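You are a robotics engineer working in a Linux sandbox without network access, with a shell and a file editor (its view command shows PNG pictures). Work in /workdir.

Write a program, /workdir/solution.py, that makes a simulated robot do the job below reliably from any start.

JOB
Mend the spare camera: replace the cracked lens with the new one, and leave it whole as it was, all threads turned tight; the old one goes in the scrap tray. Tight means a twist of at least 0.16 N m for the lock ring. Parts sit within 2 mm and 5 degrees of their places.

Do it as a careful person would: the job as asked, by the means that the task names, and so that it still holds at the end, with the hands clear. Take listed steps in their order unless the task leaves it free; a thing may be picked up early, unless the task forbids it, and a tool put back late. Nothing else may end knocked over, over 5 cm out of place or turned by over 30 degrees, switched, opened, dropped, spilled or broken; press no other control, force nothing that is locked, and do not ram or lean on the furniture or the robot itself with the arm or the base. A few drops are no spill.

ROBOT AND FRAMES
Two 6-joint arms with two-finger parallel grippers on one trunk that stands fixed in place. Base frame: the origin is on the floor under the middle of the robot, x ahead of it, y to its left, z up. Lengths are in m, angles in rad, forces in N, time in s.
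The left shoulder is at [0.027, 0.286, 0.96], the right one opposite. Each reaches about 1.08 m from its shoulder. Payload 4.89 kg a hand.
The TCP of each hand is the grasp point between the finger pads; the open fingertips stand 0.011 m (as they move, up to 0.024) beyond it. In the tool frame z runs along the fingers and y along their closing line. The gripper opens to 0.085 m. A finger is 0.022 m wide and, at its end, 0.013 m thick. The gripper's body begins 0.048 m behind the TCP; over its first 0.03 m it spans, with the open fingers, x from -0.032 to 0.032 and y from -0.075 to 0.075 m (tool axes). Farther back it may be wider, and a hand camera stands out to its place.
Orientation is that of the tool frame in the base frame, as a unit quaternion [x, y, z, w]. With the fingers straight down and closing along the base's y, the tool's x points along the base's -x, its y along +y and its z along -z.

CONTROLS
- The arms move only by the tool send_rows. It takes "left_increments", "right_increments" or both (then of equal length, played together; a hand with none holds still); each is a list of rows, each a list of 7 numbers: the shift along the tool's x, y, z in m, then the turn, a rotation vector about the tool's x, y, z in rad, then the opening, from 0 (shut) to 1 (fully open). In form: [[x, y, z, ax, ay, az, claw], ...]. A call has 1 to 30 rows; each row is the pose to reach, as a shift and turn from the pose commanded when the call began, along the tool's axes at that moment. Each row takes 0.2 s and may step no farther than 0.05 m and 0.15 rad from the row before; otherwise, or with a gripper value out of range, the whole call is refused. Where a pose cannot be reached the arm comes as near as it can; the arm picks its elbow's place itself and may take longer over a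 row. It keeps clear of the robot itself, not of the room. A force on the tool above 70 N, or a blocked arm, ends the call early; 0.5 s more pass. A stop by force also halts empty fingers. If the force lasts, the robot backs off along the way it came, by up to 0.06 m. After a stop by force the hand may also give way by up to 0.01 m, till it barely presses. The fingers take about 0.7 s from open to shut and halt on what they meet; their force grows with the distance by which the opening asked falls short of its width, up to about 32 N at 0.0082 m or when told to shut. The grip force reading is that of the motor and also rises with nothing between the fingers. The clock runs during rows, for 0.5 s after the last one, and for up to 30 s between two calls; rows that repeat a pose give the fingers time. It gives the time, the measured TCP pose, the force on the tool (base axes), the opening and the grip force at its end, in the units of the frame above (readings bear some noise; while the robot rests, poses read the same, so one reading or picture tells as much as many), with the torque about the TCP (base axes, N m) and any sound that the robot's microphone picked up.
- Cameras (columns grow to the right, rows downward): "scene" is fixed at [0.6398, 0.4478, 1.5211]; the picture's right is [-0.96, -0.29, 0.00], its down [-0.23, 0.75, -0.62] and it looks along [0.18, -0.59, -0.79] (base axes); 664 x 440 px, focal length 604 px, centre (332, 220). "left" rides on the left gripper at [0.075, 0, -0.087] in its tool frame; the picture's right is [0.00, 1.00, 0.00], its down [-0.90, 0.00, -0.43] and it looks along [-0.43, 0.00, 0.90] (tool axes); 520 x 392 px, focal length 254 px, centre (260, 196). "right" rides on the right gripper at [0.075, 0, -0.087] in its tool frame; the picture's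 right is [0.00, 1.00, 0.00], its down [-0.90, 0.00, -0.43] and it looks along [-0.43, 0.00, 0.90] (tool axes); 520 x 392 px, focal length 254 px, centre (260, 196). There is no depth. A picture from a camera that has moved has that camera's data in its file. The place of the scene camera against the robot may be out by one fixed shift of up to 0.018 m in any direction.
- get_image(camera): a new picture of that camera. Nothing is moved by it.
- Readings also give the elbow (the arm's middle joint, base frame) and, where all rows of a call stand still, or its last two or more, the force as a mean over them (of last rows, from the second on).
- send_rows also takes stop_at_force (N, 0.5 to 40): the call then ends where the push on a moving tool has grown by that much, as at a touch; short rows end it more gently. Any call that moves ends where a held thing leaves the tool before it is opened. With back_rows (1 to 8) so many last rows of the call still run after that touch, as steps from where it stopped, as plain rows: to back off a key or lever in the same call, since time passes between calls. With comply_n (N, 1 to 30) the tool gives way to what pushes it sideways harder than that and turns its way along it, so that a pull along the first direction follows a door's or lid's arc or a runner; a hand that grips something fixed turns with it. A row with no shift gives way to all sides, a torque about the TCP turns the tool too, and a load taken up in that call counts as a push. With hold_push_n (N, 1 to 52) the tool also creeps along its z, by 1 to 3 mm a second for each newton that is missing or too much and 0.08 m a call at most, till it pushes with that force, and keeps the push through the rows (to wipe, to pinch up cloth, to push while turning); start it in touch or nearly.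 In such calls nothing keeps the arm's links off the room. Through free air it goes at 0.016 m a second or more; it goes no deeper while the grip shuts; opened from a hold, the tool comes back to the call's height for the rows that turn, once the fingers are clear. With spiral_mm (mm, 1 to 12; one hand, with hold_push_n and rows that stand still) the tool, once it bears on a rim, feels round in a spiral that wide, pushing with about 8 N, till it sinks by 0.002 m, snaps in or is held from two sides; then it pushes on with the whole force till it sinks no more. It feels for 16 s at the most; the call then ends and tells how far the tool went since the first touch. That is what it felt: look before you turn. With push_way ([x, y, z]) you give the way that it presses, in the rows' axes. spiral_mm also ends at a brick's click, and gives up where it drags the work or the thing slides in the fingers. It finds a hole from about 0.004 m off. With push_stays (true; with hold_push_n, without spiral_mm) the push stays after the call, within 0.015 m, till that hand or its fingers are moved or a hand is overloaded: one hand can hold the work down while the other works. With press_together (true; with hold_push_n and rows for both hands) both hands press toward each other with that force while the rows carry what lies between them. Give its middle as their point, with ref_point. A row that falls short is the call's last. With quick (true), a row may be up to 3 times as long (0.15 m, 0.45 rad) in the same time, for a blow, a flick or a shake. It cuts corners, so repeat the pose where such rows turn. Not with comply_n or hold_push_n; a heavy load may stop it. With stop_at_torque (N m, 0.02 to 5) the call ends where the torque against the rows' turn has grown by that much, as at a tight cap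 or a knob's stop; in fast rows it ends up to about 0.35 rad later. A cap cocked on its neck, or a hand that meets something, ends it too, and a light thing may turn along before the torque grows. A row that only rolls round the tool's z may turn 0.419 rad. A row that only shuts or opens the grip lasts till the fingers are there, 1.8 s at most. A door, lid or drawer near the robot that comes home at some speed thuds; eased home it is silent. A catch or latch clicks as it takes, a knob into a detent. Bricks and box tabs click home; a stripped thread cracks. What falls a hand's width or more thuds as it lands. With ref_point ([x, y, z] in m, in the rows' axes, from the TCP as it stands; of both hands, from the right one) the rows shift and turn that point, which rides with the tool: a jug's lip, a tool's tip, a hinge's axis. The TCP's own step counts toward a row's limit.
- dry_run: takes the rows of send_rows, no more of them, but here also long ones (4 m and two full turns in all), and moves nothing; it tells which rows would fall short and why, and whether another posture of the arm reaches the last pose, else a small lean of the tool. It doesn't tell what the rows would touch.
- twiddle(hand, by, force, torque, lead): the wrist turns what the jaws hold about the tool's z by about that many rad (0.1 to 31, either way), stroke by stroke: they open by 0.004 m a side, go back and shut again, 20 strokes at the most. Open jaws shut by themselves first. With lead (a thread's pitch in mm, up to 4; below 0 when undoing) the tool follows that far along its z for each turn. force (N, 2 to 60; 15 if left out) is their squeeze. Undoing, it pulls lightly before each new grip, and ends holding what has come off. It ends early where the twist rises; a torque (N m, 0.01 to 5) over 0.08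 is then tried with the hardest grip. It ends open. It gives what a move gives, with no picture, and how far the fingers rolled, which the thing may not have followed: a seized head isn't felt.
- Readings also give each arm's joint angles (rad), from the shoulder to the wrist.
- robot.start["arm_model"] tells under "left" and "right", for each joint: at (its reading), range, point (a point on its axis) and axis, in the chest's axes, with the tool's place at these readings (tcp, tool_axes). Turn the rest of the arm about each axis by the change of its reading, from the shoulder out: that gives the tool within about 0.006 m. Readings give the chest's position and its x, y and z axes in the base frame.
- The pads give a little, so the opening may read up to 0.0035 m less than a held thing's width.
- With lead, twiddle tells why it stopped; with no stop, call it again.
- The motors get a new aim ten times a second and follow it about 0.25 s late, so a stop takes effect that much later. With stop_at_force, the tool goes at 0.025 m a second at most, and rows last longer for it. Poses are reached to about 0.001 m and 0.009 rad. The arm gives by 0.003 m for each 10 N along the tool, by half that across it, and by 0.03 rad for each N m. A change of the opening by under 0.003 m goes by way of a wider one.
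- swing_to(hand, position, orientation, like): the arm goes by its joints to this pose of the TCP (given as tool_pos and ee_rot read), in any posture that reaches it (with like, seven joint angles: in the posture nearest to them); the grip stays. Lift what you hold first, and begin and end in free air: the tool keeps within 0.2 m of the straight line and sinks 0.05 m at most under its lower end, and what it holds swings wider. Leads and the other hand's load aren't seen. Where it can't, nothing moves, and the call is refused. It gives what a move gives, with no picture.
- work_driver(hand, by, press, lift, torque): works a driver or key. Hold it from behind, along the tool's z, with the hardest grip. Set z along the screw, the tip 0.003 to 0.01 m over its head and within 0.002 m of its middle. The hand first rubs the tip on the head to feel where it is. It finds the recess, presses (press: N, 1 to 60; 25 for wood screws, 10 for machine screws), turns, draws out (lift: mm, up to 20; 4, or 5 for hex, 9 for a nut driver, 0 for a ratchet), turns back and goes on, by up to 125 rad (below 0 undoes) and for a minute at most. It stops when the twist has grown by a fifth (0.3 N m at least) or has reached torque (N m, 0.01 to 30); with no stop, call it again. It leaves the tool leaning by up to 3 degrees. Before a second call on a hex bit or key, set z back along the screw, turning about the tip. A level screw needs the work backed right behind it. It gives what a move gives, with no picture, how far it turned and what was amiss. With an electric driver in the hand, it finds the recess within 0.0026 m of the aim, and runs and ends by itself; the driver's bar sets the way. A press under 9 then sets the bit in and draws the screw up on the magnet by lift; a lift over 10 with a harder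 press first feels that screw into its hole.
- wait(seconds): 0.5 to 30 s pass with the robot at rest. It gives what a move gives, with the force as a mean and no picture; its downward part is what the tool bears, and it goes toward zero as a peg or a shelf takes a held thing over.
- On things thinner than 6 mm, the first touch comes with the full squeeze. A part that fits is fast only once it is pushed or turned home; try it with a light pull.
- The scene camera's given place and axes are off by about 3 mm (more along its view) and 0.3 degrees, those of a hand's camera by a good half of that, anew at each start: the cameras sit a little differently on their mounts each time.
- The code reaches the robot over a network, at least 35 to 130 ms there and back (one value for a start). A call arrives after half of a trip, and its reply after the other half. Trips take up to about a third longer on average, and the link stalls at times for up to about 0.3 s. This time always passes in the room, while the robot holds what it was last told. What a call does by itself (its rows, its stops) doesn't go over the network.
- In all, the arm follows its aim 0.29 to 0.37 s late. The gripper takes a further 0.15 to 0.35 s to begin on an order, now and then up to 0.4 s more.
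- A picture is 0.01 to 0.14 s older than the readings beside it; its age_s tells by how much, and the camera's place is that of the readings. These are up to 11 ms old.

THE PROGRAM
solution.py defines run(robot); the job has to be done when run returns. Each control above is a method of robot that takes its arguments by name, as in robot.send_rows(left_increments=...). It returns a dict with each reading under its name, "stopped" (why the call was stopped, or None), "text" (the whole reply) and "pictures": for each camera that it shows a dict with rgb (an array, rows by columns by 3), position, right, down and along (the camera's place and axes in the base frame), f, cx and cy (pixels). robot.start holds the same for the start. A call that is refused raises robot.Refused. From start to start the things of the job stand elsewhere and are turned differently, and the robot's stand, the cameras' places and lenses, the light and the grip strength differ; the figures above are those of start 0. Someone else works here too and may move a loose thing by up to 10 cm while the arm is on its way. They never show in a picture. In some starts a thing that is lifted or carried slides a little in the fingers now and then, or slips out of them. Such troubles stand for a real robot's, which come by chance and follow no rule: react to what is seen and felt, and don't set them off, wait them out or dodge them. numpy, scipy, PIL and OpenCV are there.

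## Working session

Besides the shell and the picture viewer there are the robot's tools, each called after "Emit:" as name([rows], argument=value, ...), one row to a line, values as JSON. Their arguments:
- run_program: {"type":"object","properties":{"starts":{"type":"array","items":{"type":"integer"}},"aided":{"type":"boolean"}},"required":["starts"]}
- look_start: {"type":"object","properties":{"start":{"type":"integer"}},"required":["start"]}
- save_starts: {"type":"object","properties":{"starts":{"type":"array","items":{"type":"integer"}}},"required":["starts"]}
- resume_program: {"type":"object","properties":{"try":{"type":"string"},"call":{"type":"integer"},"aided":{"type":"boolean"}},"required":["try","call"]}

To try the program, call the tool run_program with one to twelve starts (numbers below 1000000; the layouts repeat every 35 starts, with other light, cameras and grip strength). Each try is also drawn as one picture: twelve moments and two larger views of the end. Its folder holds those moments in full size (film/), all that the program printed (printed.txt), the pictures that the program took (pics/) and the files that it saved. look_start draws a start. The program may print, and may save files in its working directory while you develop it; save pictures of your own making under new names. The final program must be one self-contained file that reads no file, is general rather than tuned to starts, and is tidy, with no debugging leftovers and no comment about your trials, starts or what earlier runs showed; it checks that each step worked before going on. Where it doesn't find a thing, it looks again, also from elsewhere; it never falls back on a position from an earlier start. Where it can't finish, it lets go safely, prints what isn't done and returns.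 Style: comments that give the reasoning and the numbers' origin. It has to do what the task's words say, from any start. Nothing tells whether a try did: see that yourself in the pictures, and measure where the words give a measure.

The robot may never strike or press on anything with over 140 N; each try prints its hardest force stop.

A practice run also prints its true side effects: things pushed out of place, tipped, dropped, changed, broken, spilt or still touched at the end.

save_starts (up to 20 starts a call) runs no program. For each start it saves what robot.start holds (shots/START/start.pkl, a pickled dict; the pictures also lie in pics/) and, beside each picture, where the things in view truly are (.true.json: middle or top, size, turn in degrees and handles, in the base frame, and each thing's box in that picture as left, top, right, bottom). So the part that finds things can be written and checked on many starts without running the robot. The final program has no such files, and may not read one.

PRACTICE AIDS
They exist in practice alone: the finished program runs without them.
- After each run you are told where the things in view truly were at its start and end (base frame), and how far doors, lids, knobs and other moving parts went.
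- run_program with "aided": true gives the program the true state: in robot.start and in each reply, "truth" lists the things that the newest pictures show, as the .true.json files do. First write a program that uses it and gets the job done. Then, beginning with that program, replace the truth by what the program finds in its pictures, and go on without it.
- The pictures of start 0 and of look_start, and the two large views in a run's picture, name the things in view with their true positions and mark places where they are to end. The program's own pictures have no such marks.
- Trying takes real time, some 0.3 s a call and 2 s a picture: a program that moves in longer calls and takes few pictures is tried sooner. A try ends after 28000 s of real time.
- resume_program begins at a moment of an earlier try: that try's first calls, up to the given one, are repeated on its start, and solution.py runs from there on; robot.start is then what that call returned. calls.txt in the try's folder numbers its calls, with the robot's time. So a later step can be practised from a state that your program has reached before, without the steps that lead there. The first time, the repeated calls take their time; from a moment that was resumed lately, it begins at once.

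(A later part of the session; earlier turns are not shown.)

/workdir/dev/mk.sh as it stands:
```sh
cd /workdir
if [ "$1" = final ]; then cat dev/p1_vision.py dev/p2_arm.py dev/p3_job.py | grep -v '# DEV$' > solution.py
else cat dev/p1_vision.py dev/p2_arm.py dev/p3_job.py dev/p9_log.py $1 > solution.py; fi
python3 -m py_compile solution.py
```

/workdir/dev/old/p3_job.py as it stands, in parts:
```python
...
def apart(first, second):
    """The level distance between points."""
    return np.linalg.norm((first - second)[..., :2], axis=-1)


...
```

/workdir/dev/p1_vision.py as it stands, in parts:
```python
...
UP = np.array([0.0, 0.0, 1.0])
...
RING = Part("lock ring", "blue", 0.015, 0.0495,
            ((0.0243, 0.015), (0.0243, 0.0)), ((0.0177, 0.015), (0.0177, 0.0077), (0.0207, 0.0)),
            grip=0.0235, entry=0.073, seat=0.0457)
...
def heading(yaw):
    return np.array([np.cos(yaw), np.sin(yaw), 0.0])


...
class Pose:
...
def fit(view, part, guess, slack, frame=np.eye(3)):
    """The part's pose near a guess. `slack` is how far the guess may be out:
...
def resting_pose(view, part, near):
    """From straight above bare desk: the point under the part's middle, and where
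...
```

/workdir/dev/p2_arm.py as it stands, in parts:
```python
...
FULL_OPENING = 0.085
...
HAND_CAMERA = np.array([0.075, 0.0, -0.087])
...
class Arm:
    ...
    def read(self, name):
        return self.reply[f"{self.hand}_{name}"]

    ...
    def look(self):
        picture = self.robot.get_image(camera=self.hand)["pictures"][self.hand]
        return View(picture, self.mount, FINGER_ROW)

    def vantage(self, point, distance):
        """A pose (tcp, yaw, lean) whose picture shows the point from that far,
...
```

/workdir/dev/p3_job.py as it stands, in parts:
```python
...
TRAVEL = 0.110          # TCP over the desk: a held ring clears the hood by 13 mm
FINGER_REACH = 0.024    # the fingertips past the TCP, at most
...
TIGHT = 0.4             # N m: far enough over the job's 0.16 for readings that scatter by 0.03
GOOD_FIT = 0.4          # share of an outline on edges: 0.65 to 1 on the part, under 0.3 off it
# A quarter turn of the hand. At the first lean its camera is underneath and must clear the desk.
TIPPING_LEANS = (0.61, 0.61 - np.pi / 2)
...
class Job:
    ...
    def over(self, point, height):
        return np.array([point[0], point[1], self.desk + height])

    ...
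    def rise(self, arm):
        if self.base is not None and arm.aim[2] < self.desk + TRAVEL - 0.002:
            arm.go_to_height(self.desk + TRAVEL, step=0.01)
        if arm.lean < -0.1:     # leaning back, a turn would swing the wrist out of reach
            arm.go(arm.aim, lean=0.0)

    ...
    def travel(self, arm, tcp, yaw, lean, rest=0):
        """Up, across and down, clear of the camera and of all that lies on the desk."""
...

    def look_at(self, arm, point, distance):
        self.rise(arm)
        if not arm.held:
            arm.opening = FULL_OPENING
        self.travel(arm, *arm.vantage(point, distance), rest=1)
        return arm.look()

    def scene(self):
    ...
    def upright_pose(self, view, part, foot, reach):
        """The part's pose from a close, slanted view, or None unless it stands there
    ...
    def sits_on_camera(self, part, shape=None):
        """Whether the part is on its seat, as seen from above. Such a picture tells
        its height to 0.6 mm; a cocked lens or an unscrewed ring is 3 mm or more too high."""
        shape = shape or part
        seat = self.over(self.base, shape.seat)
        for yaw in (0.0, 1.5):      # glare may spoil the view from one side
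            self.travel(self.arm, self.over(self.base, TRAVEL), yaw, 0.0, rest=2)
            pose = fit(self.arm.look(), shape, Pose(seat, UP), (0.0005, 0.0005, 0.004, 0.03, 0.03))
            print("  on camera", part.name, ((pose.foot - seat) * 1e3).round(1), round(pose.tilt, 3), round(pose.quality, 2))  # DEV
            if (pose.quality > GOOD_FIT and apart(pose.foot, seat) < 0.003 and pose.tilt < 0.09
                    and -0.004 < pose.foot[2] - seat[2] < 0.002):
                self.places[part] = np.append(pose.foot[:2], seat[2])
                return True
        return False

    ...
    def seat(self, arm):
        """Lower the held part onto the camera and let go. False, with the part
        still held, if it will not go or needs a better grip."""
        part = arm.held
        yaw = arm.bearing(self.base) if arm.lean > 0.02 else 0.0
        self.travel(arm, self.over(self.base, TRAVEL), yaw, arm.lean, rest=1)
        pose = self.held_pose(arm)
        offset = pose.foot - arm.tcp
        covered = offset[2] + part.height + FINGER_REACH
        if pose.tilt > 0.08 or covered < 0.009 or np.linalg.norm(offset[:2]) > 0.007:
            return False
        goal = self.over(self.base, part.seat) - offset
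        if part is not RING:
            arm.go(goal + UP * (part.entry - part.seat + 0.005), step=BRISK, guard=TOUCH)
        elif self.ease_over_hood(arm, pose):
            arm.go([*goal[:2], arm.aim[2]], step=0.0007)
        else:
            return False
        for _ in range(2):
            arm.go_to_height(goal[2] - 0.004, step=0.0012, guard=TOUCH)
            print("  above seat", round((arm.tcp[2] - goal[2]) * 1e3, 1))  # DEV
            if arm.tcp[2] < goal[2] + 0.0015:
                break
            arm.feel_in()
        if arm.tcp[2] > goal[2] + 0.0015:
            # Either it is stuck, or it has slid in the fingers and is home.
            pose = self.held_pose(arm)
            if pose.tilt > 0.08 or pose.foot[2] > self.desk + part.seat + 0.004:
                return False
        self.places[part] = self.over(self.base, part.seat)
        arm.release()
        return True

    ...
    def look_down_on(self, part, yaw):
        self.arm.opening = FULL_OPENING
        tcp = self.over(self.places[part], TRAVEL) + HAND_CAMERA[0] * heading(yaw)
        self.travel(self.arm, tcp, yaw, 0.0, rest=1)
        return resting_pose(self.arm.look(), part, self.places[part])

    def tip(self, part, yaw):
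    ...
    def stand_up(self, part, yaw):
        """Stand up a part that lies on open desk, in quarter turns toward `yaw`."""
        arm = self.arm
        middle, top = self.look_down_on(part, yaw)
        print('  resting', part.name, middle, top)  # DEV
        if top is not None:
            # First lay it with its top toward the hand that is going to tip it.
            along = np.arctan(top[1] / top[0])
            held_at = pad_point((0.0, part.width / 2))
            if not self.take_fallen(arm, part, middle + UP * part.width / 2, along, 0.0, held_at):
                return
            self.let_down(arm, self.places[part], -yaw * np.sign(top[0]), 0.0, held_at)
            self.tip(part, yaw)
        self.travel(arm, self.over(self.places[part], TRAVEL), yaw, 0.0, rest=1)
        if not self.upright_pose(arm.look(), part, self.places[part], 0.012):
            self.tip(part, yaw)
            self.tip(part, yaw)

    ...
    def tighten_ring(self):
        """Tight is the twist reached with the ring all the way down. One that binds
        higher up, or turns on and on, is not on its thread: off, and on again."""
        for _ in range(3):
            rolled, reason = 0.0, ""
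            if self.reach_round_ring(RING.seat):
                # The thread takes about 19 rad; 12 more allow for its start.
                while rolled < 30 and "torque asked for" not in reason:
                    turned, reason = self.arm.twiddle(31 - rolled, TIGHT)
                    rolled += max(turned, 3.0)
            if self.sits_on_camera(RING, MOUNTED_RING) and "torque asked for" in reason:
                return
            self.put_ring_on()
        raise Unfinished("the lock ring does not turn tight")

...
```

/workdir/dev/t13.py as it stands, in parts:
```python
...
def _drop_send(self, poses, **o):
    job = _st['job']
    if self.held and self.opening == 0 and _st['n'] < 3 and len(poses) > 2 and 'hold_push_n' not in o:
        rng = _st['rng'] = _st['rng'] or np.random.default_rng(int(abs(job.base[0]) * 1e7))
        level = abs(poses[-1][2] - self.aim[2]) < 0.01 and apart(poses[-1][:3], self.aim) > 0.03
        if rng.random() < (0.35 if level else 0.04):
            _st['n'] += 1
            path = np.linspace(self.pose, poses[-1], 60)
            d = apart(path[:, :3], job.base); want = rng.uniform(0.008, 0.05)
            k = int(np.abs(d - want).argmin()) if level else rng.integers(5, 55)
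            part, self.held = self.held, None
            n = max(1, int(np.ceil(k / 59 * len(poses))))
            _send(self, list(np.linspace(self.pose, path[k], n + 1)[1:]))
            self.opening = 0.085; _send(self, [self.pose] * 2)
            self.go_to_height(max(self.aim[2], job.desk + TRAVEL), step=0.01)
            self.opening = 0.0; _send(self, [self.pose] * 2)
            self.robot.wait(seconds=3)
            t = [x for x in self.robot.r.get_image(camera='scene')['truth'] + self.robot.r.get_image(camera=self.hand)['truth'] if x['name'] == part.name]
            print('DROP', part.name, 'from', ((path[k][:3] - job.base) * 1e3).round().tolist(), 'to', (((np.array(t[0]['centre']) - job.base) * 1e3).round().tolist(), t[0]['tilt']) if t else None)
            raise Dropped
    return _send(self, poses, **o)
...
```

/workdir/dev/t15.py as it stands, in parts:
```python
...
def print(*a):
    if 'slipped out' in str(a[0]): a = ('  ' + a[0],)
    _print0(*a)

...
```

```bash
cd /workdir && python3 - <<'E'
import glob,re
import numpy as np
for f in sorted(glob.glob('runs/01[4-9]_start*/log.txt')+glob.glob('runs/02[0-5]_start*/log.txt')):
    L=open(f).read().split('\n')
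    for i,l in enumerate(L):
        m=re.match(r'  held (.*) \[(.*)\] \[(.*)\] (.*)',l)
        if m:
            o=np.array([float(x) for x in m.group(2).split()]); a=[float(x) for x in m.group(3).split()]
            if abs(o[2])>3 or abs(o[0])>3 or abs(a[0])>0.06: print(f.split('/')[1],m.group(1),o,a[0],m.group(4),'|',L[i-1][-50:] if 'rel' in L[i-1] else '', '|', L[i+1][:50])
E
```

```text
015_start10 new lens [ 3.8  0.1 -2.5] -0.023 0.92 | N[0.83,-0.04,0.837] t0 y-157.0 rel[1.5,-0.3,-24.8] | #78 se r t250 825.5,-39.1,843.4 F-0,-1,-1 w27.8 sf
015_start10 lock ring [ 2.6 -0.2 -0.7] -0.212 0.96 | 0.829,-0.041,0.84] t13 y-102.0 rel[0.6,-0.1,-16.2] | #124 se r t368 827.1,-38.8,851.6 F0,0,0 w49.2 sf3.
015_start10 lock ring [3.3 0.1 0.2] -0.263 0.96 | .829,-0.043,0.843] t16 y-102.0 rel[1.5,-0.4,-15.8] | #133 se r t412 827.0,-39.7,852.8 F0,-0,-0 w49.2 sf
015_start11 cracked lens [ 3.4 -0.1 -2.7] -0.038 0.91 | C[0.808,0.082,0.835] t0 y-96.0 rel[0.4,-0.3,-24.2] | #59 se r t212 805.3,82.0,806.5 F-1,0,-1 w28.0 sf3.
015_start11 new lens [ 3.2  0.4 -2.1] -0.025 0.9 | N[0.781,-0.089,0.836] t0 y151.0 rel[1.0,0.6,-23.7] | #76 se r t241 776.0,-91.2,840.7 F-0,-1,-0 w27.6 sf
015_start15 new lens [ 3.   0.3 -3.2] -0.031 0.92 | N[0.88,-0.042,0.833] t0 y-123.0 rel[0.6,0.3,-25.1] | #79 se r t249 876.8,-41.0,842.2 F1,-1,-2 w28.1 sf3
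015_start17 new lens [ 1.4 -0.2 -3.8] -0.023 0.88 | [0.829,-0.09,0.833] t0 y-170.0 rel[0.1,-0.1,-26.0] | #76 se r t234 827.6,-89.4,842.6 F0,0,-0 w27.6 sf3.
015_start18 new lens [ 1.1 -0.1 -3.4] -0.027 0.86 |  N[0.83,-0.14,0.835] t1 y130.0 rel[-1.7,0.1,-25.5] | #76 se r t234 830.3,-140.5,843.9 F0,-1,-1 w28.2 sf
015_start18 lens hood [ 1.1 -0.1 -3.1] -0.005 0.8 | [0.829,-0.14,0.842] t1 y-89.0 rel[-0.4,-0.2,-16.7] | #95 se r t270 828.1,-139.3,849.0 F-0,0,-1 w35.1 sf
015_start19 lens hood [ 3.2  0.2 -3.2] -0.032 0.7 |  H[0.795,0.073,0.844] t0 y-90.0 rel[0.3,0.3,-16.9] | #47 se r t180 790.8,71.4,795.6 F0,-1,-1 w35.3 sf3.
015_start19 new lens [ 3.2  0.  -1.2] -0.024 0.9 | [0.881,-0.039,0.836] t0 y-37.0 rel[1.7,-0.1,-24.0] | #79 se r t240 876.4,-39.3,841.2 F0,0,0 w27.7 sf3.0
015_start5 new lens [ 3.1  0.2 -3.1] -0.026 0.9 | [0.782,-0.089,0.833] t0 y169.0 rel[0.9,-0.4,-25.3] | #85 se r t246 777.9,-88.4,841.7 F0,-0,0 w27.3 sf3.
015_start6 new lens [ 0.5  0.1 -7.8] -0.024 0.89 |  N[0.88,-0.141,0.831] t0 y37.0 rel[-1.9,0.2,-30.6] | #77 se r t242 881.6,-140.7,849.7 F1,-0,-1 w28.0 sf
015_start6 lock ring [ 2.5 -0.3  1.8] -0.296 0.96 | 0.876,-0.144,0.841] t18 y-102.0 rel[0.0,0.2,-14.0] | #123 se r t362 875.3,-141.5,847.9 F-0,1,-0 w49.3 s
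015_start6 lock ring [ 3.6 -0.   2. ] -0.325 0.95 | [0.881,-0.139,0.846] t19 y-97.0 rel[0.8,0.5,-14.1] | #132 se r t410 876.1,-140.6,849.8 F0,-0,-0 w49.3 s
017_start10 lock ring [ 3.7 -0.3 -1.9] -0.067 0.76 |  R[0.828,-0.04,0.844] t4 y79.0 rel[-2.1,0.8,-17.0] | #88 se r t299 832.4,-39.4,844.5 F0,-0,0 w50.2 sf3.
017_start10 lock ring [ 3.4 -0.  -2. ] -0.064 0.73 | [0.827,-0.039,0.843] t3 y79.0 rel[-2.9,-0.1,-16.1] | #99 se r t324 833.2,-41.5,844.5 F-0,-1,-0 w50.2 sf
017_start10 lock ring [ 4.2 -0.6 -1.9] -0.054 0.75 |  | #109 se r t348 835.0,-40.6,843.4 F-0,-0,0 w50.2 sf
017_start10 lock ring [ 5.1 -0.5 -2.2] -0.06 0.75 |  | #120 se r t377 835.3,-42.4,844.3 F1,-0,-1 w50.2 sf
017_start10 lock ring [ 4.8 -0.1 -2.1] -0.058 0.76 | R[0.826,-0.039,0.843] t3 y78.0 rel[-3.8,1.0,-17.0] | #131 se r t403 833.6,-41.1,844.1 F-1,1,-1 w50.2 sf
017_start13 lock ring [ 3.3 -0.1 -2.7] -0.006 0.42 | R[0.778,-0.039,0.844] t0 y70.0 rel[-2.0,0.9,-17.1] | #93 se r t311 782.7,-39.4,844.4 F0,-0,-0 w49.2 sf3
017_start13 lock ring [ 3.2 -0.1 -2.6] -0.002 0.41 |  R[0.777,-0.04,0.843] t0 y69.0 rel[-2.5,0.2,-16.9] | #102 se r t331 782.1,-41.1,845.1 F1,0,-1 w49.2 sf3
017_start13 lock ring [ 3.5  0.  -3. ] -0.004 0.43 |  R[0.777,-0.04,0.843] t1 y69.0 rel[-3.0,0.3,-16.6] | #108 se r t344 785.4,-39.9,844.9 F0,-1,-0 w49.2 sf
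017_start13 lock ring [ 3.6  0.  -3.3] -0.001 0.43 |  rel[-3.0,0.7,-17.0] C[0.78,-0.04,0.797] t0 y161.0 | #118 se r t369 783.5,-42.0,844.9 F-0,-1,-1 w49.2 s
017_start13 lock ring [ 3.8 -0.1 -3.2] -0.008 0.45 |  R[0.777,-0.04,0.843] t0 y70.0 rel[-3.0,0.4,-17.2] | #130 se r t398 783.5,-41.6,843.7 F0,-0,-0 w49.2 sf
018_start10 lock ring [ 0.5  0.2 -6.2] -0.006 0.89 |  R[0.83,-0.039,0.838] t1 y-91.0 rel[0.2,0.5,-22.4] | #24 se r t149 824.4,-40.2,851.9 F-1,0,0 w50.0 sf3.
018_start10 lock ring [ 0.9 -0.  -6.4] -0.01 0.87 |  rel[0.1,0.2,-22.0] C[0.83,-0.041,0.797] t0 y-91.0 | #34 se r t170 823.8,-40.6,851.1 F0,-0,-0 w50.0 sf3
018_start10 lock ring [ 1.2  0.4 -6.6] -0.006 0.88 | 0 rel[0.3,0.2,-22.0] C[0.83,-0.04,0.797] t0 y-91.0 | #42 se r t187 825.0,-39.0,852.9 F0,0,-1 w50.0 sf3.
018_start10 lock ring [ 1.3  0.2 -7.3] 0.003 0.87 |  R[0.83,-0.04,0.839] t0 y-91.0 rel[0.3,-0.3,-22.6] | #52 se r t208 822.3,-40.9,852.8 F-0,-1,-0 w50.0 sf
018_start10 lock ring [ 2.1  0.2 -7.9] 0.012 0.88 | R[0.831,-0.039,0.838] t1 y-92.0 rel[1.6,0.1,-23.3] | #60 se r t224 822.7,-39.4,853.3 F1,1,-1 w50.0 sf3.
018_start10 lock ring [ 2.7  0.1 -8.1] 0.011 0.9 |  R[0.832,-0.04,0.836] t0 y-92.0 rel[2.6,0.3,-24.1] | #70 se r t246 819.5,-39.7,853.1 F0,-0,0 w50.0 sf3.
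018_start10 lock ring [ 3.4  0.3 -8.2] 0.016 0.92 |  R[0.833,-0.04,0.836] t1 y-93.0 rel[3.2,0.4,-24.6] | #80 se r t269 822.5,-40.3,853.5 F1,-1,-0 w50.0 sf3
018_start10 lock ring [ 3.5  0.1 -9.2] 0.017 0.9 |  | #90 se r t290 818.0,-39.1,853.5 F1,-0,-0 w50.0 sf3
018_start10 lock ring [ 4.2  0.2 -9.5] 0.014 0.9 | R[0.833,-0.04,0.835] t0 y-94.0 rel[3.3,-0.2,-25.6] | #100 se r t312 819.8,-40.1,854.8 F-0,-1,-0 w50.0 s
018_start10 lock ring [  4.6   0.1 -10. ] 0.022 0.88 | [0.834,-0.041,0.835] t1 y-96.0 rel[4.3,-0.7,-25.2] | #110 se r t332 819.5,-40.3,854.9 F1,-1,1 w49.4 sf3
018_start10 lock ring [  4.4   0.1 -10. ] 0.035 0.89 | R[0.833,-0.04,0.835] t2 y-96.0 rel[4.1,-0.3,-25.5] | #119 se r t351 819.5,-42.0,854.5 F1,0,0 w49.4 sf3.
018_start10 lock ring [ 4.4  0.3 -9.9] 0.053 0.87 | R[0.833,-0.04,0.835] t3 y-99.0 rel[4.2,-0.1,-26.0] | #129 se r t369 816.1,-40.7,852.2 F-0,-1,0 w49.3 sf
018_start10 lock ring [ 6.3  0.2 -9.2] -0.079 0.97 |  R[0.835,-0.04,0.835] t5 y-99.0 rel[4.8,0.2,-24.9] | #138 se r t386 821.2,-38.9,855.2 F-0,0,-1 w49.3 sf
018_start10 lock ring [  6.6   0.3 -10.2] -0.085 0.99 |  R[0.836,-0.04,0.835] t5 y-99.0 rel[5.4,0.6,-26.3] | #148 se r t407 824.7,-40.6,858.3 F0,-1,0 w49.3 sf3
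018_start13 lock ring [ 3.5 -0.  -1.5] 0.005 0.86 | R[0.784,-0.039,0.843] t0 y-80.0 rel[3.4,0.4,-17.0] | #54 se r t217 771.4,-41.5,845.9 F1,-1,0 w49.1 sf3.
018_start13 lock ring [ 3.6  0.1 -1.7] -0.02 0.91 |  R[0.783,-0.04,0.844] t1 y-80.0 rel[2.7,0.3,-16.8] | #64 se r t236 773.0,-39.5,847.0 F1,0,-0 w49.1 sf3.
018_start13 lock ring [ 3.8  0.1 -1.5] -0.004 0.89 |  R[0.783,-0.04,0.843] t0 y-80.0 rel[3.4,0.5,-17.1] | #74 se r t259 770.5,-39.6,845.7 F-1,-1,-0 w49.1 sf
018_start13 lock ring [ 3.9  0.2 -1.9] -0.005 0.89 |  R[0.784,-0.04,0.843] t0 y-80.0 rel[3.3,0.3,-17.5] | #84 se r t282 772.8,-41.7,846.2 F-0,-1,-1 w49.1 sf
018_start13 lock ring [ 3.7  0.  -2. ] -0.002 0.86 | [0.784,-0.041,0.844] t0 y-80.0 rel[3.7,-0.5,-17.0] | #94 se r t301 768.8,-39.7,846.2 F-0,0,-0 w49.1 sf3
018_start13 lock ring [ 5.3  0.5 -1.8] -0.003 0.89 | [0.785,-0.041,0.843] t0 y-78.0 rel[4.9,-0.1,-17.4] | #104 se r t324 770.1,-41.0,847.4 F-0,1,0 w49.1 sf3
018_start13 lock ring [ 5.3  0.1 -1.9] -0.001 0.87 | [0.785,-0.041,0.844] t0 y-78.0 rel[5.3,-0.3,-17.2] | #114 se r t344 770.6,-39.5,845.6 F1,0,0 w49.1 sf3.
018_start13 lock ring [ 5.4  0.3 -1.6] -0.004 0.9 |  R[0.785,-0.04,0.843] t0 y-78.0 rel[4.6,0.0,-17.3] | #124 se r t367 771.2,-41.3,845.8 F1,0,-0 w49.1 sf3
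018_start13 lock ring [ 5.9  0.2 -1.9] -0.01 0.91 |  R[0.786,-0.04,0.844] t1 y-78.0 rel[5.9,0.4,-17.0] | #134 se r t390 767.7,-40.1,845.6 F0,1,1 w49.1 sf3.
018_start13 lock ring [ 7.3  0.2 -1. ] -0.166 0.91 | [0.785,-0.04,0.843] t10 y-78.0 rel[5.6,-0.1,-17.3] | #144 se r t409 772.9,-39.2,847.4 F0,-0,-0 w49.1 sf
018_start13 lock ring [ 7.2 -0.1 -1.3] -0.16 0.89 | rel[5.8,-0.5,-17.2] C[0.78,-0.041,0.797] t0 y-92.0 | #154 se r t430 772.3,-40.5,846.3 F1,-0,-0 w49.1 sf
018_start13 lock ring [ 7.3  0.1 -1.7] -0.149 0.89 | 0 rel[5.4,0.3,-17.5] C[0.78,-0.04,0.797] t0 y-95.0 | #164 se r t453 772.2,-39.4,846.3 F0,0,-0 w49.1 sf3
018_start13 lock ring [ 7.1  0.3 -1.6] -0.143 0.9 |  | #174 se r t471 769.2,-40.6,846.4 F-0,1,-0 w49.1 sf
018_start6 lock ring [ 3.1 -0.1 -2.4] -0.007 0.89 | [0.883,-0.141,0.843] t0 y-90.0 rel[2.8,-0.2,-16.9] | #131 se r t389 869.4,-141.0,846.1 F0,-0,1 w49.7 sf
018_start6 lock ring [ 3.7 -0.6 -2.5] -0.007 0.87 | R[0.883,-0.14,0.842] t0 y-90.0 rel[3.4,-0.5,-16.6] | #140 se r t408 872.3,-139.4,846.7 F0,0,0 w49.7 sf3
018_start6 lock ring [ 3.4  0.1 -2.2] -0.014 0.91 |  rel[2.8,0.0,-16.9] C[0.879,-0.14,0.797] t0 y-81.0 | #150 se r t431 872.9,-142.2,846.8 F1,0,-0 w49.7 sf
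018_start6 lock ring [ 4.2 -0.1 -2.9] -0.015 0.89 | 0 rel[3.3,0.5,-17.6] C[0.88,-0.14,0.797] t0 y-85.0 | #160 se r t454 872.0,-139.1,846.8 F0,0,-1 w49.7 sf
018_start6 lock ring [ 4.3 -0.4 -2.5] -0.019 0.92 |  R[0.884,-0.14,0.843] t1 y-88.0 rel[3.3,0.4,-17.0] | #169 se r t474 868.2,-139.3,844.3 F1,0,-1 w49.7 sf
020_start13 new lens [ 3.1  0.  -2. ] -0.013 0.85 | N[0.782,-0.04,0.835] t0 y-83.0 rel[2.9,-0.4,-26.4] | #82 se r t250 776.5,-41.5,842.4 F-0,0,0 w27.6 sf3.
020_start3 new lens [ 3.1 -0.  -3.3] -0.012 0.88 | r N[0.882,-0.09,0.831] t0 y-1.0 rel[2.7,0.4,-27.3] | #82 se r t244 877.1,-90.8,841.4 F-0,-0,-1 w28.0 sf
020_start30 new lens [ 2.4  0.2 -3.5] -0.008 0.91 |  N[0.882,0.059,0.833] t0 y159.0 rel[1.7,0.1,-27.0] | #81 se l t248 877.6,59.0,841.6 F-0,1,-1 w27.5 sf3.
020_start4 new lens [ 2.8 -0.3 -3.3] -0.021 0.9 | 0.732,-0.041,0.833] t0 y-114.0 rel[2.1,-0.6,-26.3] | #82 se r t248 727.0,-40.2,841.5 F-1,0,-0 w27.6 sf3
020_start6 new lens [ 2.5 -0.2 -3.9] -0.014 0.9 |  N[0.881,-0.141,0.833] t0 y28.0 rel[2.1,0.3,-27.8] | #82 se r t250 878.0,-140.6,843.8 F-0,-0,1 w27.6 sf
021_start35 new lens [ 0.1 -0.8  3.7] -0.01 0.92 |  C[0.909,0.132,0.835] t0 y-65.0 rel[0.9,0.4,-24.9] | #66 se l t221 905.8,132.8,800.1 F-0,0,2 w27.6 sf3.
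021_start37 new lens [-2.   0.2  4.5] -0.009 0.95 | C[0.858,0.182,0.835] t0 y-90.0 rel[-1.8,0.5,-23.3] | #66 se l t228 861.6,181.4,798.9 F0,0,-1 w28.3 sf3.
021_start40 lens hood [ 4.   0.  -4.3] -0.02 0.79 | [0.682,-0.081,0.844] t0 y-77.0 rel[0.6,-0.4,-15.2] | #50 se r t188 678.3,-80.1,795.3 F-0,-0,-0 w34.3 sf
021_start41 lens hood [ 2.  -0.7 -3.1] -0.035 0.8 | 0.879,-0.141,0.845] t0 y-90.0 rel[-1.4,-0.3,-15.2] | #99 se r t270 878.2,-140.0,848.7 F0,0,-0 w35.1 sf3
021_start41 lock ring [-1.1 -0.4 -3.1] 0.011 0.73 | [0.879,-0.14,0.842] t0 y-140.0 rel[-0.8,0.5,-16.9] | #143 se r t407 877.1,-139.4,847.3 F1,0,0 w49.2 sf3
021_start41 lock ring [ 3.8 -0.6 -3.2] 0.001 0.74 | ] R[0.885,-0.14,0.841] t0 y73.0 rel[4.3,0.1,-17.4] | #327 se r t1230 871.6,-139.5,847.1 F-0,0,-0 w49.6 
021_start44 lock ring [ 0.6 -0.2 -3.4] -0.03 0.83 | R[0.698,0.14,0.841] t2 y-115.0 rel[0.1,-0.6,-18.0] | #34 se r t161 697.1,140.8,788.8 F0,0,0 w49.8 sf3.0
021_start44 lens hood [ 2.8  0.6 -4.4] -0.027 0.88 | H[0.788,-0.124,0.844] t0 y-91.0 rel[0.6,0.0,-16.2] | #51 se r t189 785.3,-124.2,796.2 F0,1,-0 w35.2 sf3
021_start45 new lens [-3.2 -0.1  1.4] -0.031 0.92 |  C[0.86,0.133,0.836] t0 y-89.0 rel[-2.8,0.2,-24.7] | #65 se l t225 866.3,131.3,803.8 F-0,0,-0 w27.9 sf3
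022_start41 lens hood [ 3.3 -0.3 -3.7] -0.03 0.77 | [0.794,-0.028,0.844] t0 y-90.0 rel[-0.1,0.4,-16.2] | #51 se r t191 791.4,-27.7,795.0 F-0,0,-0 w35.0 sf3
022_start41 lens hood [ 3.4 -0.4 -3.7] -0.031 0.81 | 0.879,-0.141,0.844] t0 y-90.0 rel[-0.3,-0.3,-16.0] | #99 se r t271 876.6,-140.3,850.2 F1,-0,-0 w35.3 sf
022_start48 cracked lens [ 2.3  0.  -4.5] -0.017 0.83 | C[0.772,0.054,0.834] t1 y-17.0 rel[0.1,-0.3,-26.7] | #91 se r t242 771.4,52.1,809.0 F-0,1,0 w27.7 sf3.0
022_start48 new lens [ 3.7 -0.4 -3.1] -0.096 0.85 |  N[0.78,-0.039,0.834] t3 y-78.0 rel[0.2,0.1,-26.3] | #108 se r t268 779.8,-39.1,860.1 F0,0,-1 w27.4 sf1
022_start48 new lens [ 2.5  1.5 -4.9] -0.024 0.73 | N[0.763,-0.134,0.833] t3 y-26.0 rel[0.2,0.6,-26.6] | #111 se r t274 761.5,-136.9,805.7 F0,-0,-1 w27.4 s
022_start50 new lens [ 3.9  0.3 -2.2] -0.014 0.91 |  N[0.881,-0.04,0.835] t0 y-86.0 rel[3.5,0.4,-25.8] | #92 se r t270 875.5,-40.6,841.7 F-0,0,-0 w27.8 sf3
022_start51 new lens [ 0.8  0.1 -7. ] -0.023 0.86 |  N[0.73,-0.09,0.829] t1 y-170.0 rel[0.3,0.0,-29.8] | #82 se r t241 729.7,-89.9,859.1 F1,0,-1 w27.5 sf12
022_start55 cracked lens [-3.3 -0.2  3.7] -0.028 0.93 | C[0.858,0.129,0.837] t0 y-96.0 rel[-1.0,0.1,-23.5] | #67 se l t220 862.9,128.1,801.6 F1,-1,-0 w28.0 sf3
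023_start41 lens hood [ 2.6 -0.6 -4.2] -0.027 0.74 | [0.826,-0.296,0.844] t0 y-90.0 rel[-0.6,0.0,-16.5] | #134 se r t362 824.0,-296.1,795.7 F1,0,0 w35.2 sf3
023_start41 lens hood [ 2.4 -0.4 -3.3] -0.029 0.8 | [0.78,-0.143,0.844] t0 y-101.0 rel[-0.4,0.3,-15.5] | #223 se r t540 779.1,-142.8,795.2 F0,1,-0 w34.3 sf
024_start62 lens hood [ 3.3  0.4 -2.3] -0.026 0.7 | H[0.74,-0.158,0.844] t0 y103.0 rel[0.3,-0.2,-15.2] | #220 se r t444 736.4,-158.2,793.1 F-1,0,-0 w34.1 s
024_start64 lock ring [ 1.2  0.3 -3.2] 0.002 0.86 | [0.782,-0.09,0.841] t0 y-100.0 rel[0.5,-0.3,-18.8] | #375 se r t743 773.7,-89.7,848.3 F0,-1,-1 w49.2 sf
025_start58 cracked lens [  0.7   0.6 -10.2] 0.007 0.91 | C[0.911,0.032,0.826] t2 y-76.0 rel[-0.4,0.3,-33.4] | #75 se r t228 911.2,30.7,814.6 F0,0,-0 w27.8 sf3.0
025_start65 lock ring [ 1.3 -0.6 -4.2] -0.017 0.96 |  R[0.796,0.173,0.84] t1 y-91.0 rel[1.0,-0.3,-18.8] | #43 se l t172 794.4,175.0,788.9 F0,-1,-1 w50.0 sf3
025_start70 cracked lens [ 4.3 -1.2 -1.8] -0.018 0.92 |  C[0.91,0.132,0.834] t0 y-69.0 rel[-0.1,0.1,-26.3] | #205 se l t388 906.9,133.3,806.3 F0,0,0 w27.5 sf3.
```

```bash
cd /workdir && python3 - <<'E'
p='dev/p3_job.py'; s=open(p).read()
def rep(a,b,n=1):
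    global s
    assert s.count(a)==n,(a,s.count(a))
    s=s.replace(a,b)
rep('''    def look_at(self, arm, point, distance):
        self.rise(arm)
        if not arm.held:
            arm.opening = FULL_OPENING
        self.travel(arm, *arm.vantage(point, distance), rest=1)
        return arm.look()
''','''    def look_from(self, arm, tcp, yaw, lean):
        """A picture from that pose, with empty fingers opened out of the view."""
        self.rise(arm)
        if not arm.held:
            arm.opening = FULL_OPENING
        self.travel(arm, tcp, yaw, lean, rest=2)
        return arm.look()

    def look_at(self, arm, point, distance):
        return self.look_from(arm, *arm.vantage(point, distance))
''')
rep('''            self.travel(self.arm, self.over(self.base, TRAVEL), yaw, 0.0, rest=2)
            pose = fit(self.arm.look(), shape, Pose(seat, UP), (0.0005, 0.0005, 0.004, 0.03, 0.03))
''','''            view = self.look_from(self.arm, self.over(self.base, TRAVEL), yaw, 0.0)
            pose = fit(view, shape, Pose(seat, UP), (0.0005, 0.0005, 0.004, 0.03, 0.03))
''')
rep('''        self.arm.opening = FULL_OPENING
        tcp = self.over(self.places[part], TRAVEL) + HAND_CAMERA[0] * heading(yaw)
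        self.travel(self.arm, tcp, yaw, 0.0, rest=1)
        return resting_pose(self.arm.look(), part, self.places[part])
''','''        tcp = self.over(self.places[part], TRAVEL) + HAND_CAMERA[0] * heading(yaw)
        return resting_pose(self.look_from(self.arm, tcp, yaw, 0.0), part, self.places[part])
''')
rep('''        self.travel(arm, self.over(self.places[part], TRAVEL), yaw, 0.0, rest=1)
        if not self.upright_pose(arm.look(), part, self.places[part], 0.012):
''','''        view = self.look_from(arm, self.over(self.places[part], TRAVEL), yaw, 0.0)
        if not self.upright_pose(view, part, self.places[part], 0.012):
''')
rep('''        covered = offset[2] + part.height + FINGER_REACH
        if pose.tilt > 0.08 or covered < 0.009 or np.linalg.norm(offset[:2]) > 0.007:
            return False
''','''        # A part that has slid down is safest seated at once. Only the ring, which
        # has to push the hood about, needs half its height between the fingers.
        covered = offset[2] + part.height + FINGER_REACH
        if (pose.tilt > MOST_TILT or apart(pose.foot, arm.tcp) > 0.007
                or part is RING and covered < 0.6 * RING.height):
            return False
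''')
rep("if pose.tilt > 0.08 or pose.foot[2]","if pose.tilt > MOST_TILT or pose.foot[2]")
rep("and pose.tilt < 0.09","and pose.tilt < MOST_TILT")
rep('''GOOD_FIT = 0.4          # share of an outline on edges: 0.65 to 1 on the part, under 0.3 off it
''','''GOOD_FIT = 0.4          # share of an outline on edges; fingers and glare may hide half of it
MOST_TILT = 0.087       # the 5 degrees that the job allows
''')
rep("# The thread takes about 19 rad; 12 more allow for its start.","# From seat to home is 4.5 mm, or 19 rad; 12 more allow for the thread's start.")
open(p,'w').write(s)
E
sed -i "s/_st\['n'\] < 3/_st['n'] < 2/" dev/t13.py; bash dev/mk.sh dev/t13.py
```

```text
(no output)
```

Emit:
run_program(starts=[68,71,72,73,74,75,76,77,78,79,80,81], aided=true)

```text
start 68: the program ran to its end; ended at 637 s after 255 calls; force stops 0; side effects: none; picture: runs/028_start68/film.png
truly, at the start (base frame, m): new lens middle [0.775, -0.166, 0.764], turned -45.0 degrees; lens hood middle [0.83, -0.04, 0.809], turned -90.0 degrees; lock ring middle [0.83, -0.04, 0.799], turned -90.0 degrees; cracked lens middle [0.83, -0.04, 0.797], turned -90.0 degrees; scrap tray top [0.86, 0.13, 0.754], turned -90.0 degrees; scrap tray middle [0.86, 0.13, 0.761], turned -90.0 degrees
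truly, at the end (base frame, m): new lens middle [0.83, -0.04, 0.797], turned -37.0 degrees; lens hood middle [0.83, -0.04, 0.809], turned -74.0 degrees; lock ring middle [0.83, -0.04, 0.799], turned -94.0 degrees; cracked lens middle [0.858, 0.134, 0.768], turned -90.0 degrees; scrap tray top [0.86, 0.13, 0.754], turned -90.0 degrees
DROP lens hood from [-2.0, -1.0, 101.0] to ([-120.0, -6.0, 20.0], 95)
DROP lock ring from [5.0, 1.0, 84.0] to ([0.0, 0.0, 54.0], 0)

start 71: the program ran to its end; ended at 725 s after 324 calls; force stops 0; side effects: none; picture: runs/028_start71/film.png
truly, at the start (base frame, m): new lens middle [0.859, -0.168, 0.764], turned 128.0 degrees; lens hood middle [0.88, -0.04, 0.809], turned -90.0 degrees; lock ring middle [0.88, -0.04, 0.799], turned -90.0 degrees; cracked lens middle [0.88, -0.04, 0.797], turned -90.0 degrees; scrap tray top [0.91, 0.13, 0.754], turned -90.0 degrees; scrap tray middle [0.91, 0.13, 0.761], turned -90.0 degrees
truly, at the end (base frame, m): new lens middle [0.88, -0.04, 0.797], turned 144.0 degrees; lens hood middle [0.88, -0.04, 0.809], turned -98.0 degrees; lock ring middle [0.88, -0.04, 0.799], turned -56.0 degrees; cracked lens middle [0.91, 0.13, 0.768], turned -69.0 degrees; scrap tray top [0.91, 0.13, 0.754], turned -90.0 degrees
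DROP lock ring from [-16.0, 23.0, 110.0] to ([-71.0, 85.0, 7.0], 180)
DROP lock ring from [-73.0, 0.0, 110.0] to ([-71.0, -1.0, 7.0], 180)

start 72: the program ran to its end; ended at 355 s after 142 calls; force stops 0; side effects: none; picture: runs/028_start72/film.png
truly, at the start (base frame, m): new lens middle [0.78, -0.104, 0.764], turned 31.0 degrees; lens hood middle [0.83, 0.01, 0.809], turned -90.0 degrees; lock ring middle [0.83, 0.01, 0.799], turned -90.0 degrees; cracked lens middle [0.83, 0.01, 0.797], turned -90.0 degrees; scrap tray top [0.86, 0.18, 0.754], turned -90.0 degrees; scrap tray middle [0.86, 0.18, 0.761], turned -90.0 degrees; computer mouse middle [1.02, -0.165, 0.769], turned -82.0 degrees
truly, at the end (base frame, m): new lens middle [0.78, -0.104, 0.764], turned 31.0 degrees; lens hood middle [0.872, -0.122, 0.764], turned -90.0 degrees; lock ring middle [0.716, -0.093, 0.757], turned -59.0 degrees; cracked lens middle [0.725, 0.124, 0.764], turned -102.0 degrees; scrap tray top [0.86, 0.18, 0.754], turned -90.0 degrees
DROP lock ring from [11.0, -35.0, 110.0] to ([-114.0, -102.0, 7.0], 0)
Stopped: the cracked lens could not be set down. Not done: take out the cracked lens; put in the new lens; put the hood back; put the lock ring back; tighten the lock ring; see that the cracked lens is in the tray
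DROP cracked lens from [-105.0, 114.0, 80.0] to ([-105.0, 115.0, 14.0], 0)

start 73: the program ran to its end; ended at 511 s after 197 calls; force stops 0; side effects: none; picture: runs/028_start73/film.png
truly, at the start (base frame, m): new lens middle [0.825, -0.205, 0.764], turned 8.0 degrees; lens hood middle [0.88, -0.09, 0.809], turned -90.0 degrees; lock ring middle [0.88, -0.09, 0.799], turned -90.0 degrees; cracked lens middle [0.88, -0.09, 0.797], turned -90.0 degrees; scrap tray top [0.91, 0.08, 0.754], turned -90.0 degrees
truly, at the end (base frame, m): new lens middle [0.88, -0.09, 0.797], turned 3.0 degrees; lens hood middle [0.88, -0.09, 0.809], turned -90.0 degrees; lock ring middle [0.88, -0.09, 0.799], turned -77.0 degrees; cracked lens middle [0.91, 0.082, 0.768], turned -87.0 degrees; scrap tray top [0.91, 0.08, 0.754], turned -90.0 degrees
DROP lock ring from [54.0, -126.0, 104.0] to ([60.0, -92.0, 7.0], 0)
DROP lock ring from [60.0, -92.0, 65.0] to ([60.0, -92.0, 7.0], 0)

start 74: the program ran to its end; ended at 729 s after 313 calls; force stops 0; side effects: none; picture: runs/028_start74/film.png
truly, at the start (base frame, m): new lens middle [0.724, -0.151, 0.764], turned -165.0 degrees; lens hood middle [0.73, -0.04, 0.809], turned -90.0 degrees; lock ring middle [0.73, -0.04, 0.799], turned -90.0 degrees; cracked lens middle [0.73, -0.04, 0.797], turned -90.0 degrees; scrap tray top [0.76, 0.13, 0.754], turned -90.0 degrees; scrap tray middle [0.76, 0.13, 0.761], turned -90.0 degrees; computer mouse middle [0.92, -0.215, 0.769], turned -82.0 degrees; keyboard middle [0.96, 0.09, 0.763], turned -87.0 degrees; white wire middle [0.95, -0.45, 0.754]
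truly, at the end (base frame, m): new lens middle [0.73, -0.04, 0.797], turned 141.0 degrees; lens hood middle [0.73, -0.041, 0.809], turned -93.0 degrees; lock ring middle [0.73, -0.04, 0.799], turned 147.0 degrees; cracked lens middle [0.76, 0.132, 0.768], turned -90.0 degrees; scrap tray top [0.76, 0.13, 0.754], turned -90.0 degrees
DROP lock ring from [-6.0, 7.0, 110.0] to ([-68.0, 38.0, 7.0], 180)
DROP lock ring from [-69.0, -2.0, 110.0] to ([-69.0, -3.0, 7.0], 180)

start 75: the program ran to its end; ended at 706 s after 298 calls; force stops 0; side effects: none; picture: runs/028_start75/film.png
truly, at the start (base frame, m): new lens middle [0.84, -0.259, 0.764], turned -92.0 degrees; lens hood middle [0.78, -0.09, 0.809], turned -90.0 degrees; lock ring middle [0.78, -0.09, 0.799], turned -90.0 degrees; cracked lens middle [0.78, -0.09, 0.797], turned -90.0 degrees; scrap tray top [0.728, -0.241, 0.754], turned 77.0 degrees; scrap tray middle [0.728, -0.241, 0.761], turned 77.0 degrees
truly, at the end (base frame, m): new lens middle [0.78, -0.09, 0.797], turned -93.0 degrees; lens hood middle [0.78, -0.09, 0.809], turned -92.0 degrees; lock ring middle [0.78, -0.09, 0.799], turned -122.0 degrees; cracked lens middle [0.731, -0.241, 0.768], turned -101.0 degrees; scrap tray top [0.728, -0.241, 0.754], turned 77.0 degrees; scrap tray middle [0.728, -0.241, 0.761], turned 77.0 degrees
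DROP lock ring from [-0.0, 40.0, 110.0] to ([38.0, 192.0, 7.0], 0)
DROP lock ring from [4.0, 20.0, 110.0] to ([40.0, 93.0, 7.0], 180)

start 76: the program ran to its end; ended at 667 s after 265 calls; force stops 0; side effects: none; picture: runs/028_start76/film.png
truly, at the start (base frame, m): new lens middle [0.927, -0.235, 0.764], turned -6.0 degrees; lens hood middle [0.88, -0.14, 0.809], turned -90.0 degrees; lock ring middle [0.88, -0.14, 0.799], turned -90.0 degrees; cracked lens middle [0.88, -0.14, 0.797], turned -90.0 degrees; scrap tray top [0.91, 0.03, 0.754], turned -90.0 degrees; scrap tray middle [0.91, 0.03, 0.761], turned -90.0 degrees
truly, at the end (base frame, m): new lens middle [0.88, -0.14, 0.797], turned 41.0 degrees; lens hood middle [0.88, -0.14, 0.809], turned -164.0 degrees; lock ring middle [0.88, -0.14, 0.799], turned -99.0 degrees; cracked lens middle [0.909, 0.03, 0.768], turned -78.0 degrees; scrap tray top [0.91, 0.03, 0.754], turned -90.0 degrees
DROP lens hood from [-16.0, 21.0, 110.0] to ([-71.0, 39.0, 14.0], 0)
DROP new lens from [13.0, -27.0, 110.0] to ([29.0, -108.0, 14.0], 180)

start 77: the program ran to its end; ended at 669 s after 277 calls; force stops 0; side effects: none; picture: runs/028_start77/film.png
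truly, at the start (base frame, m): new lens middle [0.817, -0.261, 0.764], turned -29.0 degrees; lens hood middle [0.88, -0.14, 0.809], turned -90.0 degrees; lock ring middle [0.88, -0.14, 0.799], turned -90.0 degrees; cracked lens middle [0.88, -0.14, 0.797], turned -90.0 degrees; scrap tray top [0.792, -0.097, 0.757], turned 32.0 degrees; scrap tray middle [0.792, -0.097, 0.764], turned 32.0 degrees
truly, at the end (base frame, m): new lens middle [0.88, -0.14, 0.797], turned 147.0 degrees; lens hood middle [0.88, -0.14, 0.809], turned -88.0 degrees; lock ring middle [0.88, -0.14, 0.799], turned -87.0 degrees; cracked lens middle [0.793, -0.095, 0.771], turned -146.0 degrees; scrap tray top [0.792, -0.097, 0.757], turned 32.0 degrees
DROP lock ring from [30.0, -132.0, 32.0] to ([30.0, -129.0, 7.0], 0)
DROP new lens from [-6.0, -42.0, 110.0] to ([-11.0, -99.0, 14.0], 89)

start 78: the program ran to its end; ended at 746 s after 340 calls; force stops 0; side effects: none; picture: runs/028_start78/film.png
truly, at the start (base frame, m): new lens middle [0.91, -0.361, 0.764], turned -161.0 degrees; lens hood middle [0.88, -0.14, 0.809], turned -90.0 degrees; lock ring middle [0.88, -0.14, 0.799], turned -90.0 degrees; cracked lens middle [0.88, -0.14, 0.797], turned -90.0 degrees; scrap tray top [0.853, -0.262, 0.754], turned 34.0 degrees; scrap tray middle [0.853, -0.262, 0.761], turned 34.0 degrees
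truly, at the end (base frame, m): new lens middle [0.88, -0.14, 0.797], turned -162.0 degrees; lens hood middle [0.88, -0.14, 0.809], turned -100.0 degrees; lock ring middle [0.88, -0.14, 0.799], turned 125.0 degrees; cracked lens middle [0.854, -0.261, 0.768], turned -148.0 degrees; scrap tray top [0.853, -0.262, 0.754], turned 33.0 degrees
DROP lock ring from [-6.0, 37.0, 110.0] to ([-16.0, 102.0, 7.0], 180)
DROP lock ring from [-19.0, 102.0, 97.0] to ([30.0, 138.0, 7.0], 180)

start 79: the program ran to its end; ended at 1174 s after 553 calls; force stops 0; side effects: none; picture: runs/028_start79/film.png
truly, at the start (base frame, m): new lens middle [0.829, -0.043, 0.764], turned -114.0 degrees; lens hood middle [0.73, 0.01, 0.809], turned -90.0 degrees; lock ring middle [0.73, 0.01, 0.799], turned -90.0 degrees; cracked lens middle [0.73, 0.01, 0.797], turned -90.0 degrees; scrap tray top [0.667, -0.109, 0.754], turned 104.0 degrees; scrap tray middle [0.667, -0.109, 0.761], turned 104.0 degrees
truly, at the end (base frame, m): new lens middle [0.73, 0.01, 0.797], turned -26.0 degrees; lens hood middle [0.73, 0.009, 0.809], turned 163.0 degrees; lock ring middle [0.73, 0.01, 0.799], turned -100.0 degrees; cracked lens middle [0.674, -0.109, 0.768], turned -85.0 degrees; scrap tray top [0.667, -0.109, 0.754], turned 104.0 degrees; scrap tray middle [0.667, -0.109, 0.761], turned 104.0 degrees
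DROP lens hood from [-6.0, 7.0, 110.0] to ([-150.0, 73.0, 15.0], 180)
DROP lens hood from [61.0, -133.0, 105.0] to ([44.0, -149.0, 20.0], 95)

start 80: the program ran to its end; ended at 706 s after 276 calls; force stops 0; side effects: none; picture: runs/028_start80/film.png
truly, at the start (base frame, m): new lens middle [0.888, -0.249, 0.764], turned -157.0 degrees; lens hood middle [0.83, -0.04, 0.809], turned -90.0 degrees; lock ring middle [0.83, -0.04, 0.799], turned -90.0 degrees; cracked lens middle [0.83, -0.04, 0.797], turned -90.0 degrees; scrap tray top [0.86, 0.13, 0.754], turned -90.0 degrees; scrap tray middle [0.86, 0.13, 0.761], turned -90.0 degrees
truly, at the end (base frame, m): new lens middle [0.83, -0.04, 0.797], turned -170.0 degrees; lens hood middle [0.83, -0.04, 0.809], turned -81.0 degrees; lock ring middle [0.83, -0.04, 0.799], turned -121.0 degrees; cracked lens middle [0.865, 0.131, 0.768], turned -90.0 degrees; scrap tray top [0.86, 0.13, 0.754], turned -90.0 degrees
DROP lock ring from [0.0, -21.0, 110.0] to ([-7.0, -92.0, 7.0], 180)
DROP lock ring from [-45.0, -200.0, 110.0] to ([-7.0, -192.0, 7.0], 0)

start 81: the program ran to its end; ended at 612 s after 254 calls; force stops 0; side effects: none; picture: runs/028_start81/film.png
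truly, at the start (base frame, m): new lens middle [0.844, -0.249, 0.764], turned 152.0 degrees; lens hood middle [0.78, -0.09, 0.809], turned -90.0 degrees; lock ring middle [0.78, -0.09, 0.799], turned -90.0 degrees; cracked lens middle [0.78, -0.09, 0.797], turned -90.0 degrees; scrap tray top [0.81, 0.08, 0.754], turned -90.0 degrees; scrap tray middle [0.81, 0.08, 0.761], turned -90.0 degrees
truly, at the end (base frame, m): new lens middle [0.78, -0.09, 0.797], turned 154.0 degrees; lens hood middle [0.78, -0.09, 0.809], turned -87.0 degrees; lock ring middle [0.78, -0.09, 0.799], turned -79.0 degrees; cracked lens middle [0.811, 0.101, 0.768], turned -84.0 degrees; scrap tray top [0.813, 0.101, 0.754], turned -84.0 degrees
DROP cracked lens from [6.0, 32.0, 110.0] to ([87.0, 59.0, 15.0], 90)
DROP cracked lens from [87.0, 59.0, 110.0] to ([88.0, 59.0, 15.0], 90)
```

```bash
cd /workdir && L=runs/028_start72/log.txt; grep "camera at" $L; n=$(grep -n "Done: take off the hood" $L | cut -d: -f1); sed -n "$n,\$p" $L | cut -c1-250
```

```text
  camera at [0.8299 0.0094 0.7501], right arm, fit 0.83, mount [1.3 1.2 2.6 7.2 0.4 1.4]
Done: take off the hood
#94 se r t255 837.7,166.4,911.9 F0,1,-0 w85.6  
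#95 pic r 
#96 se r t260 480.0,-361.5,1057.9 F-0,0,0 w85.6  
#97 se l t263 826.5,9.2,858.9 F-1,-1,-0 w46.4  
#98 se l t265 826.8,9.8,831.5 F0,0,-0 w46.4 sf6.0 
#99 se l t267 828.8,10.7,819.8 F-0,-0,0 w46.4 sf3.0 
#100 se l t269 828.7,10.3,820.0 F-0,-2,-1 w27.8  
#101 se l t273 829.0,9.6,859.9 F-1,-0,1 w27.8 sf12 
#102 se l t276 861.4,181.1,860.2 F-0,1,0 w27.8  
#103 pic l C[0.863,0.181,0.837] t0 y-90.0 rel[1.6,-0.1,-23.2]
  held cracked lens [ 21.4   0.1 -14.2] [-0.218 -0.032  0.976] 0.6
#104 se l t279 840.3,180.8,818.2 F0,0,-0 w27.8 sf3.0 
#105 se l t282 838.9,181.7,794.5 F0,0,-0 w27.8 sf3.0 
#106 se l t284 839.6,181.3,859.0 F0,-1,0 w27.8  
#107 se l t287 479.5,360.6,1058.1 F-0,-0,0 w27.8  
#108 se r t291 832.5,8.8,963.2 F-0,1,0 w85.6  
#109 pic r C[0.481,0.361,1.035] t0 y-90.0
#110 se r t293 747.7,-50.1,959.9 F0,0,-0 w85.6  
#111 pic r 
#112 se r t297 482.0,-362.9,1056.9 F-0,-1,-0 w85.6  
#113 se l t301 734.0,135.8,869.4 F0,0,0 w27.8  
#114 se l t302 745.1,123.3,859.8 F0,0,0 w27.8  
#115 pic l C[0.747,0.123,0.837] t0 y-90.0 rel[1.9,-0.3,-22.8]
  held cracked lens [ 23.1  -0.6 -14.3] [-0.244 -0.012  0.97 ] 0.57
#116 se l t306 723.4,124.3,815.6 F-0,-0,-0 w27.8 sf3.0 
#117 se l t309 722.1,123.9,790.6 F0,0,-1 w27.8 sf3.0 
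#118 se l t311 722.8,124.2,859.5 F0,1,-1 w27.8  
#119 se l t314 727.6,9.6,858.3 F-0,-1,1 w27.8  
#120 pic l C[0.729,0.01,0.835] t0 y-90.0 rel[1.4,0.4,-23.3]
  held cracked lens [ 21.    0.1 -14.4] [-0.182 -0.028  0.983] 0.53
#121 se l t316 706.5,9.5,814.2 F0,-0,-1 w27.8 sf3.0 
#122 se l t320 706.8,9.3,791.1 F0,0,0 w27.8 sf3.0 
#123 se l t322 706.7,9.3,860.4 F0,0,-0 w27.8  
#124 se l t324 733.7,68.9,861.1 F0,0,0 w27.8  
#125 pic l C[0.735,0.069,0.838] t0 y-90.0 rel[1.3,0.1,-23.1]
  held cracked lens [ 22.6  -0.3 -15. ] [-0.234 -0.017  0.972] 0.58
#126 se l t327 711.1,69.3,815.7 F-0,1,-1 w27.5 sf3.0 
#127 se l t330 711.1,69.3,791.8 F-0,0,0 w27.5 sf3.0 
Stopped: the cracked lens could not be set down. Not done: take out the cracked lens; put in the new lens; put the hood back; put the lock ring back; tighten the lock ring; see that the cracked lens is in the tray
#128 se l t332 711.0,68.5,860.9 F-1,-0,0 w27.5  
#129 se l t334 745.5,124.1,859.3 F0,1,-0 w27.5  
#130 pic l C[0.747,0.124,0.836] t0 y-96.0 rel[1.5,-0.1,-23.3]
  held cracked lens [ 21.2   0.  -13.1] [-0.218 -0.026  0.976] 0.58
#131 se l t337 725.2,123.0,813.7 F0,-1,-1 w27.5 sf3.0 
#132 se l t341 724.9,123.1,790.0 F0,1,-0 w27.5 sf3.0 
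#133 se l t342 723.8,123.3,830.9 F0,0,0 w27.5  
#134 se l t344 723.8,123.3,830.9 F-0,-1,-0 w85.0  
#135 se l t346 724.9,124.3,859.6 F0,-0,-0 w85.0  
#136 se l t348 725.0,124.2,859.5 F0,0,-1 w0.0  
#137 wa l t352 725.0,124.2,859.5 F0,-1,-1 w0.0 seconds3 
DROP cracked lens from [-105.0, 114.0, 80.0] to ([-105.0, 115.0, 14.0], 0)
  A part slipped out of the fingers.
#138 se l t355 480.2,359.3,1057.5 F0,1,1 w0.0  
```

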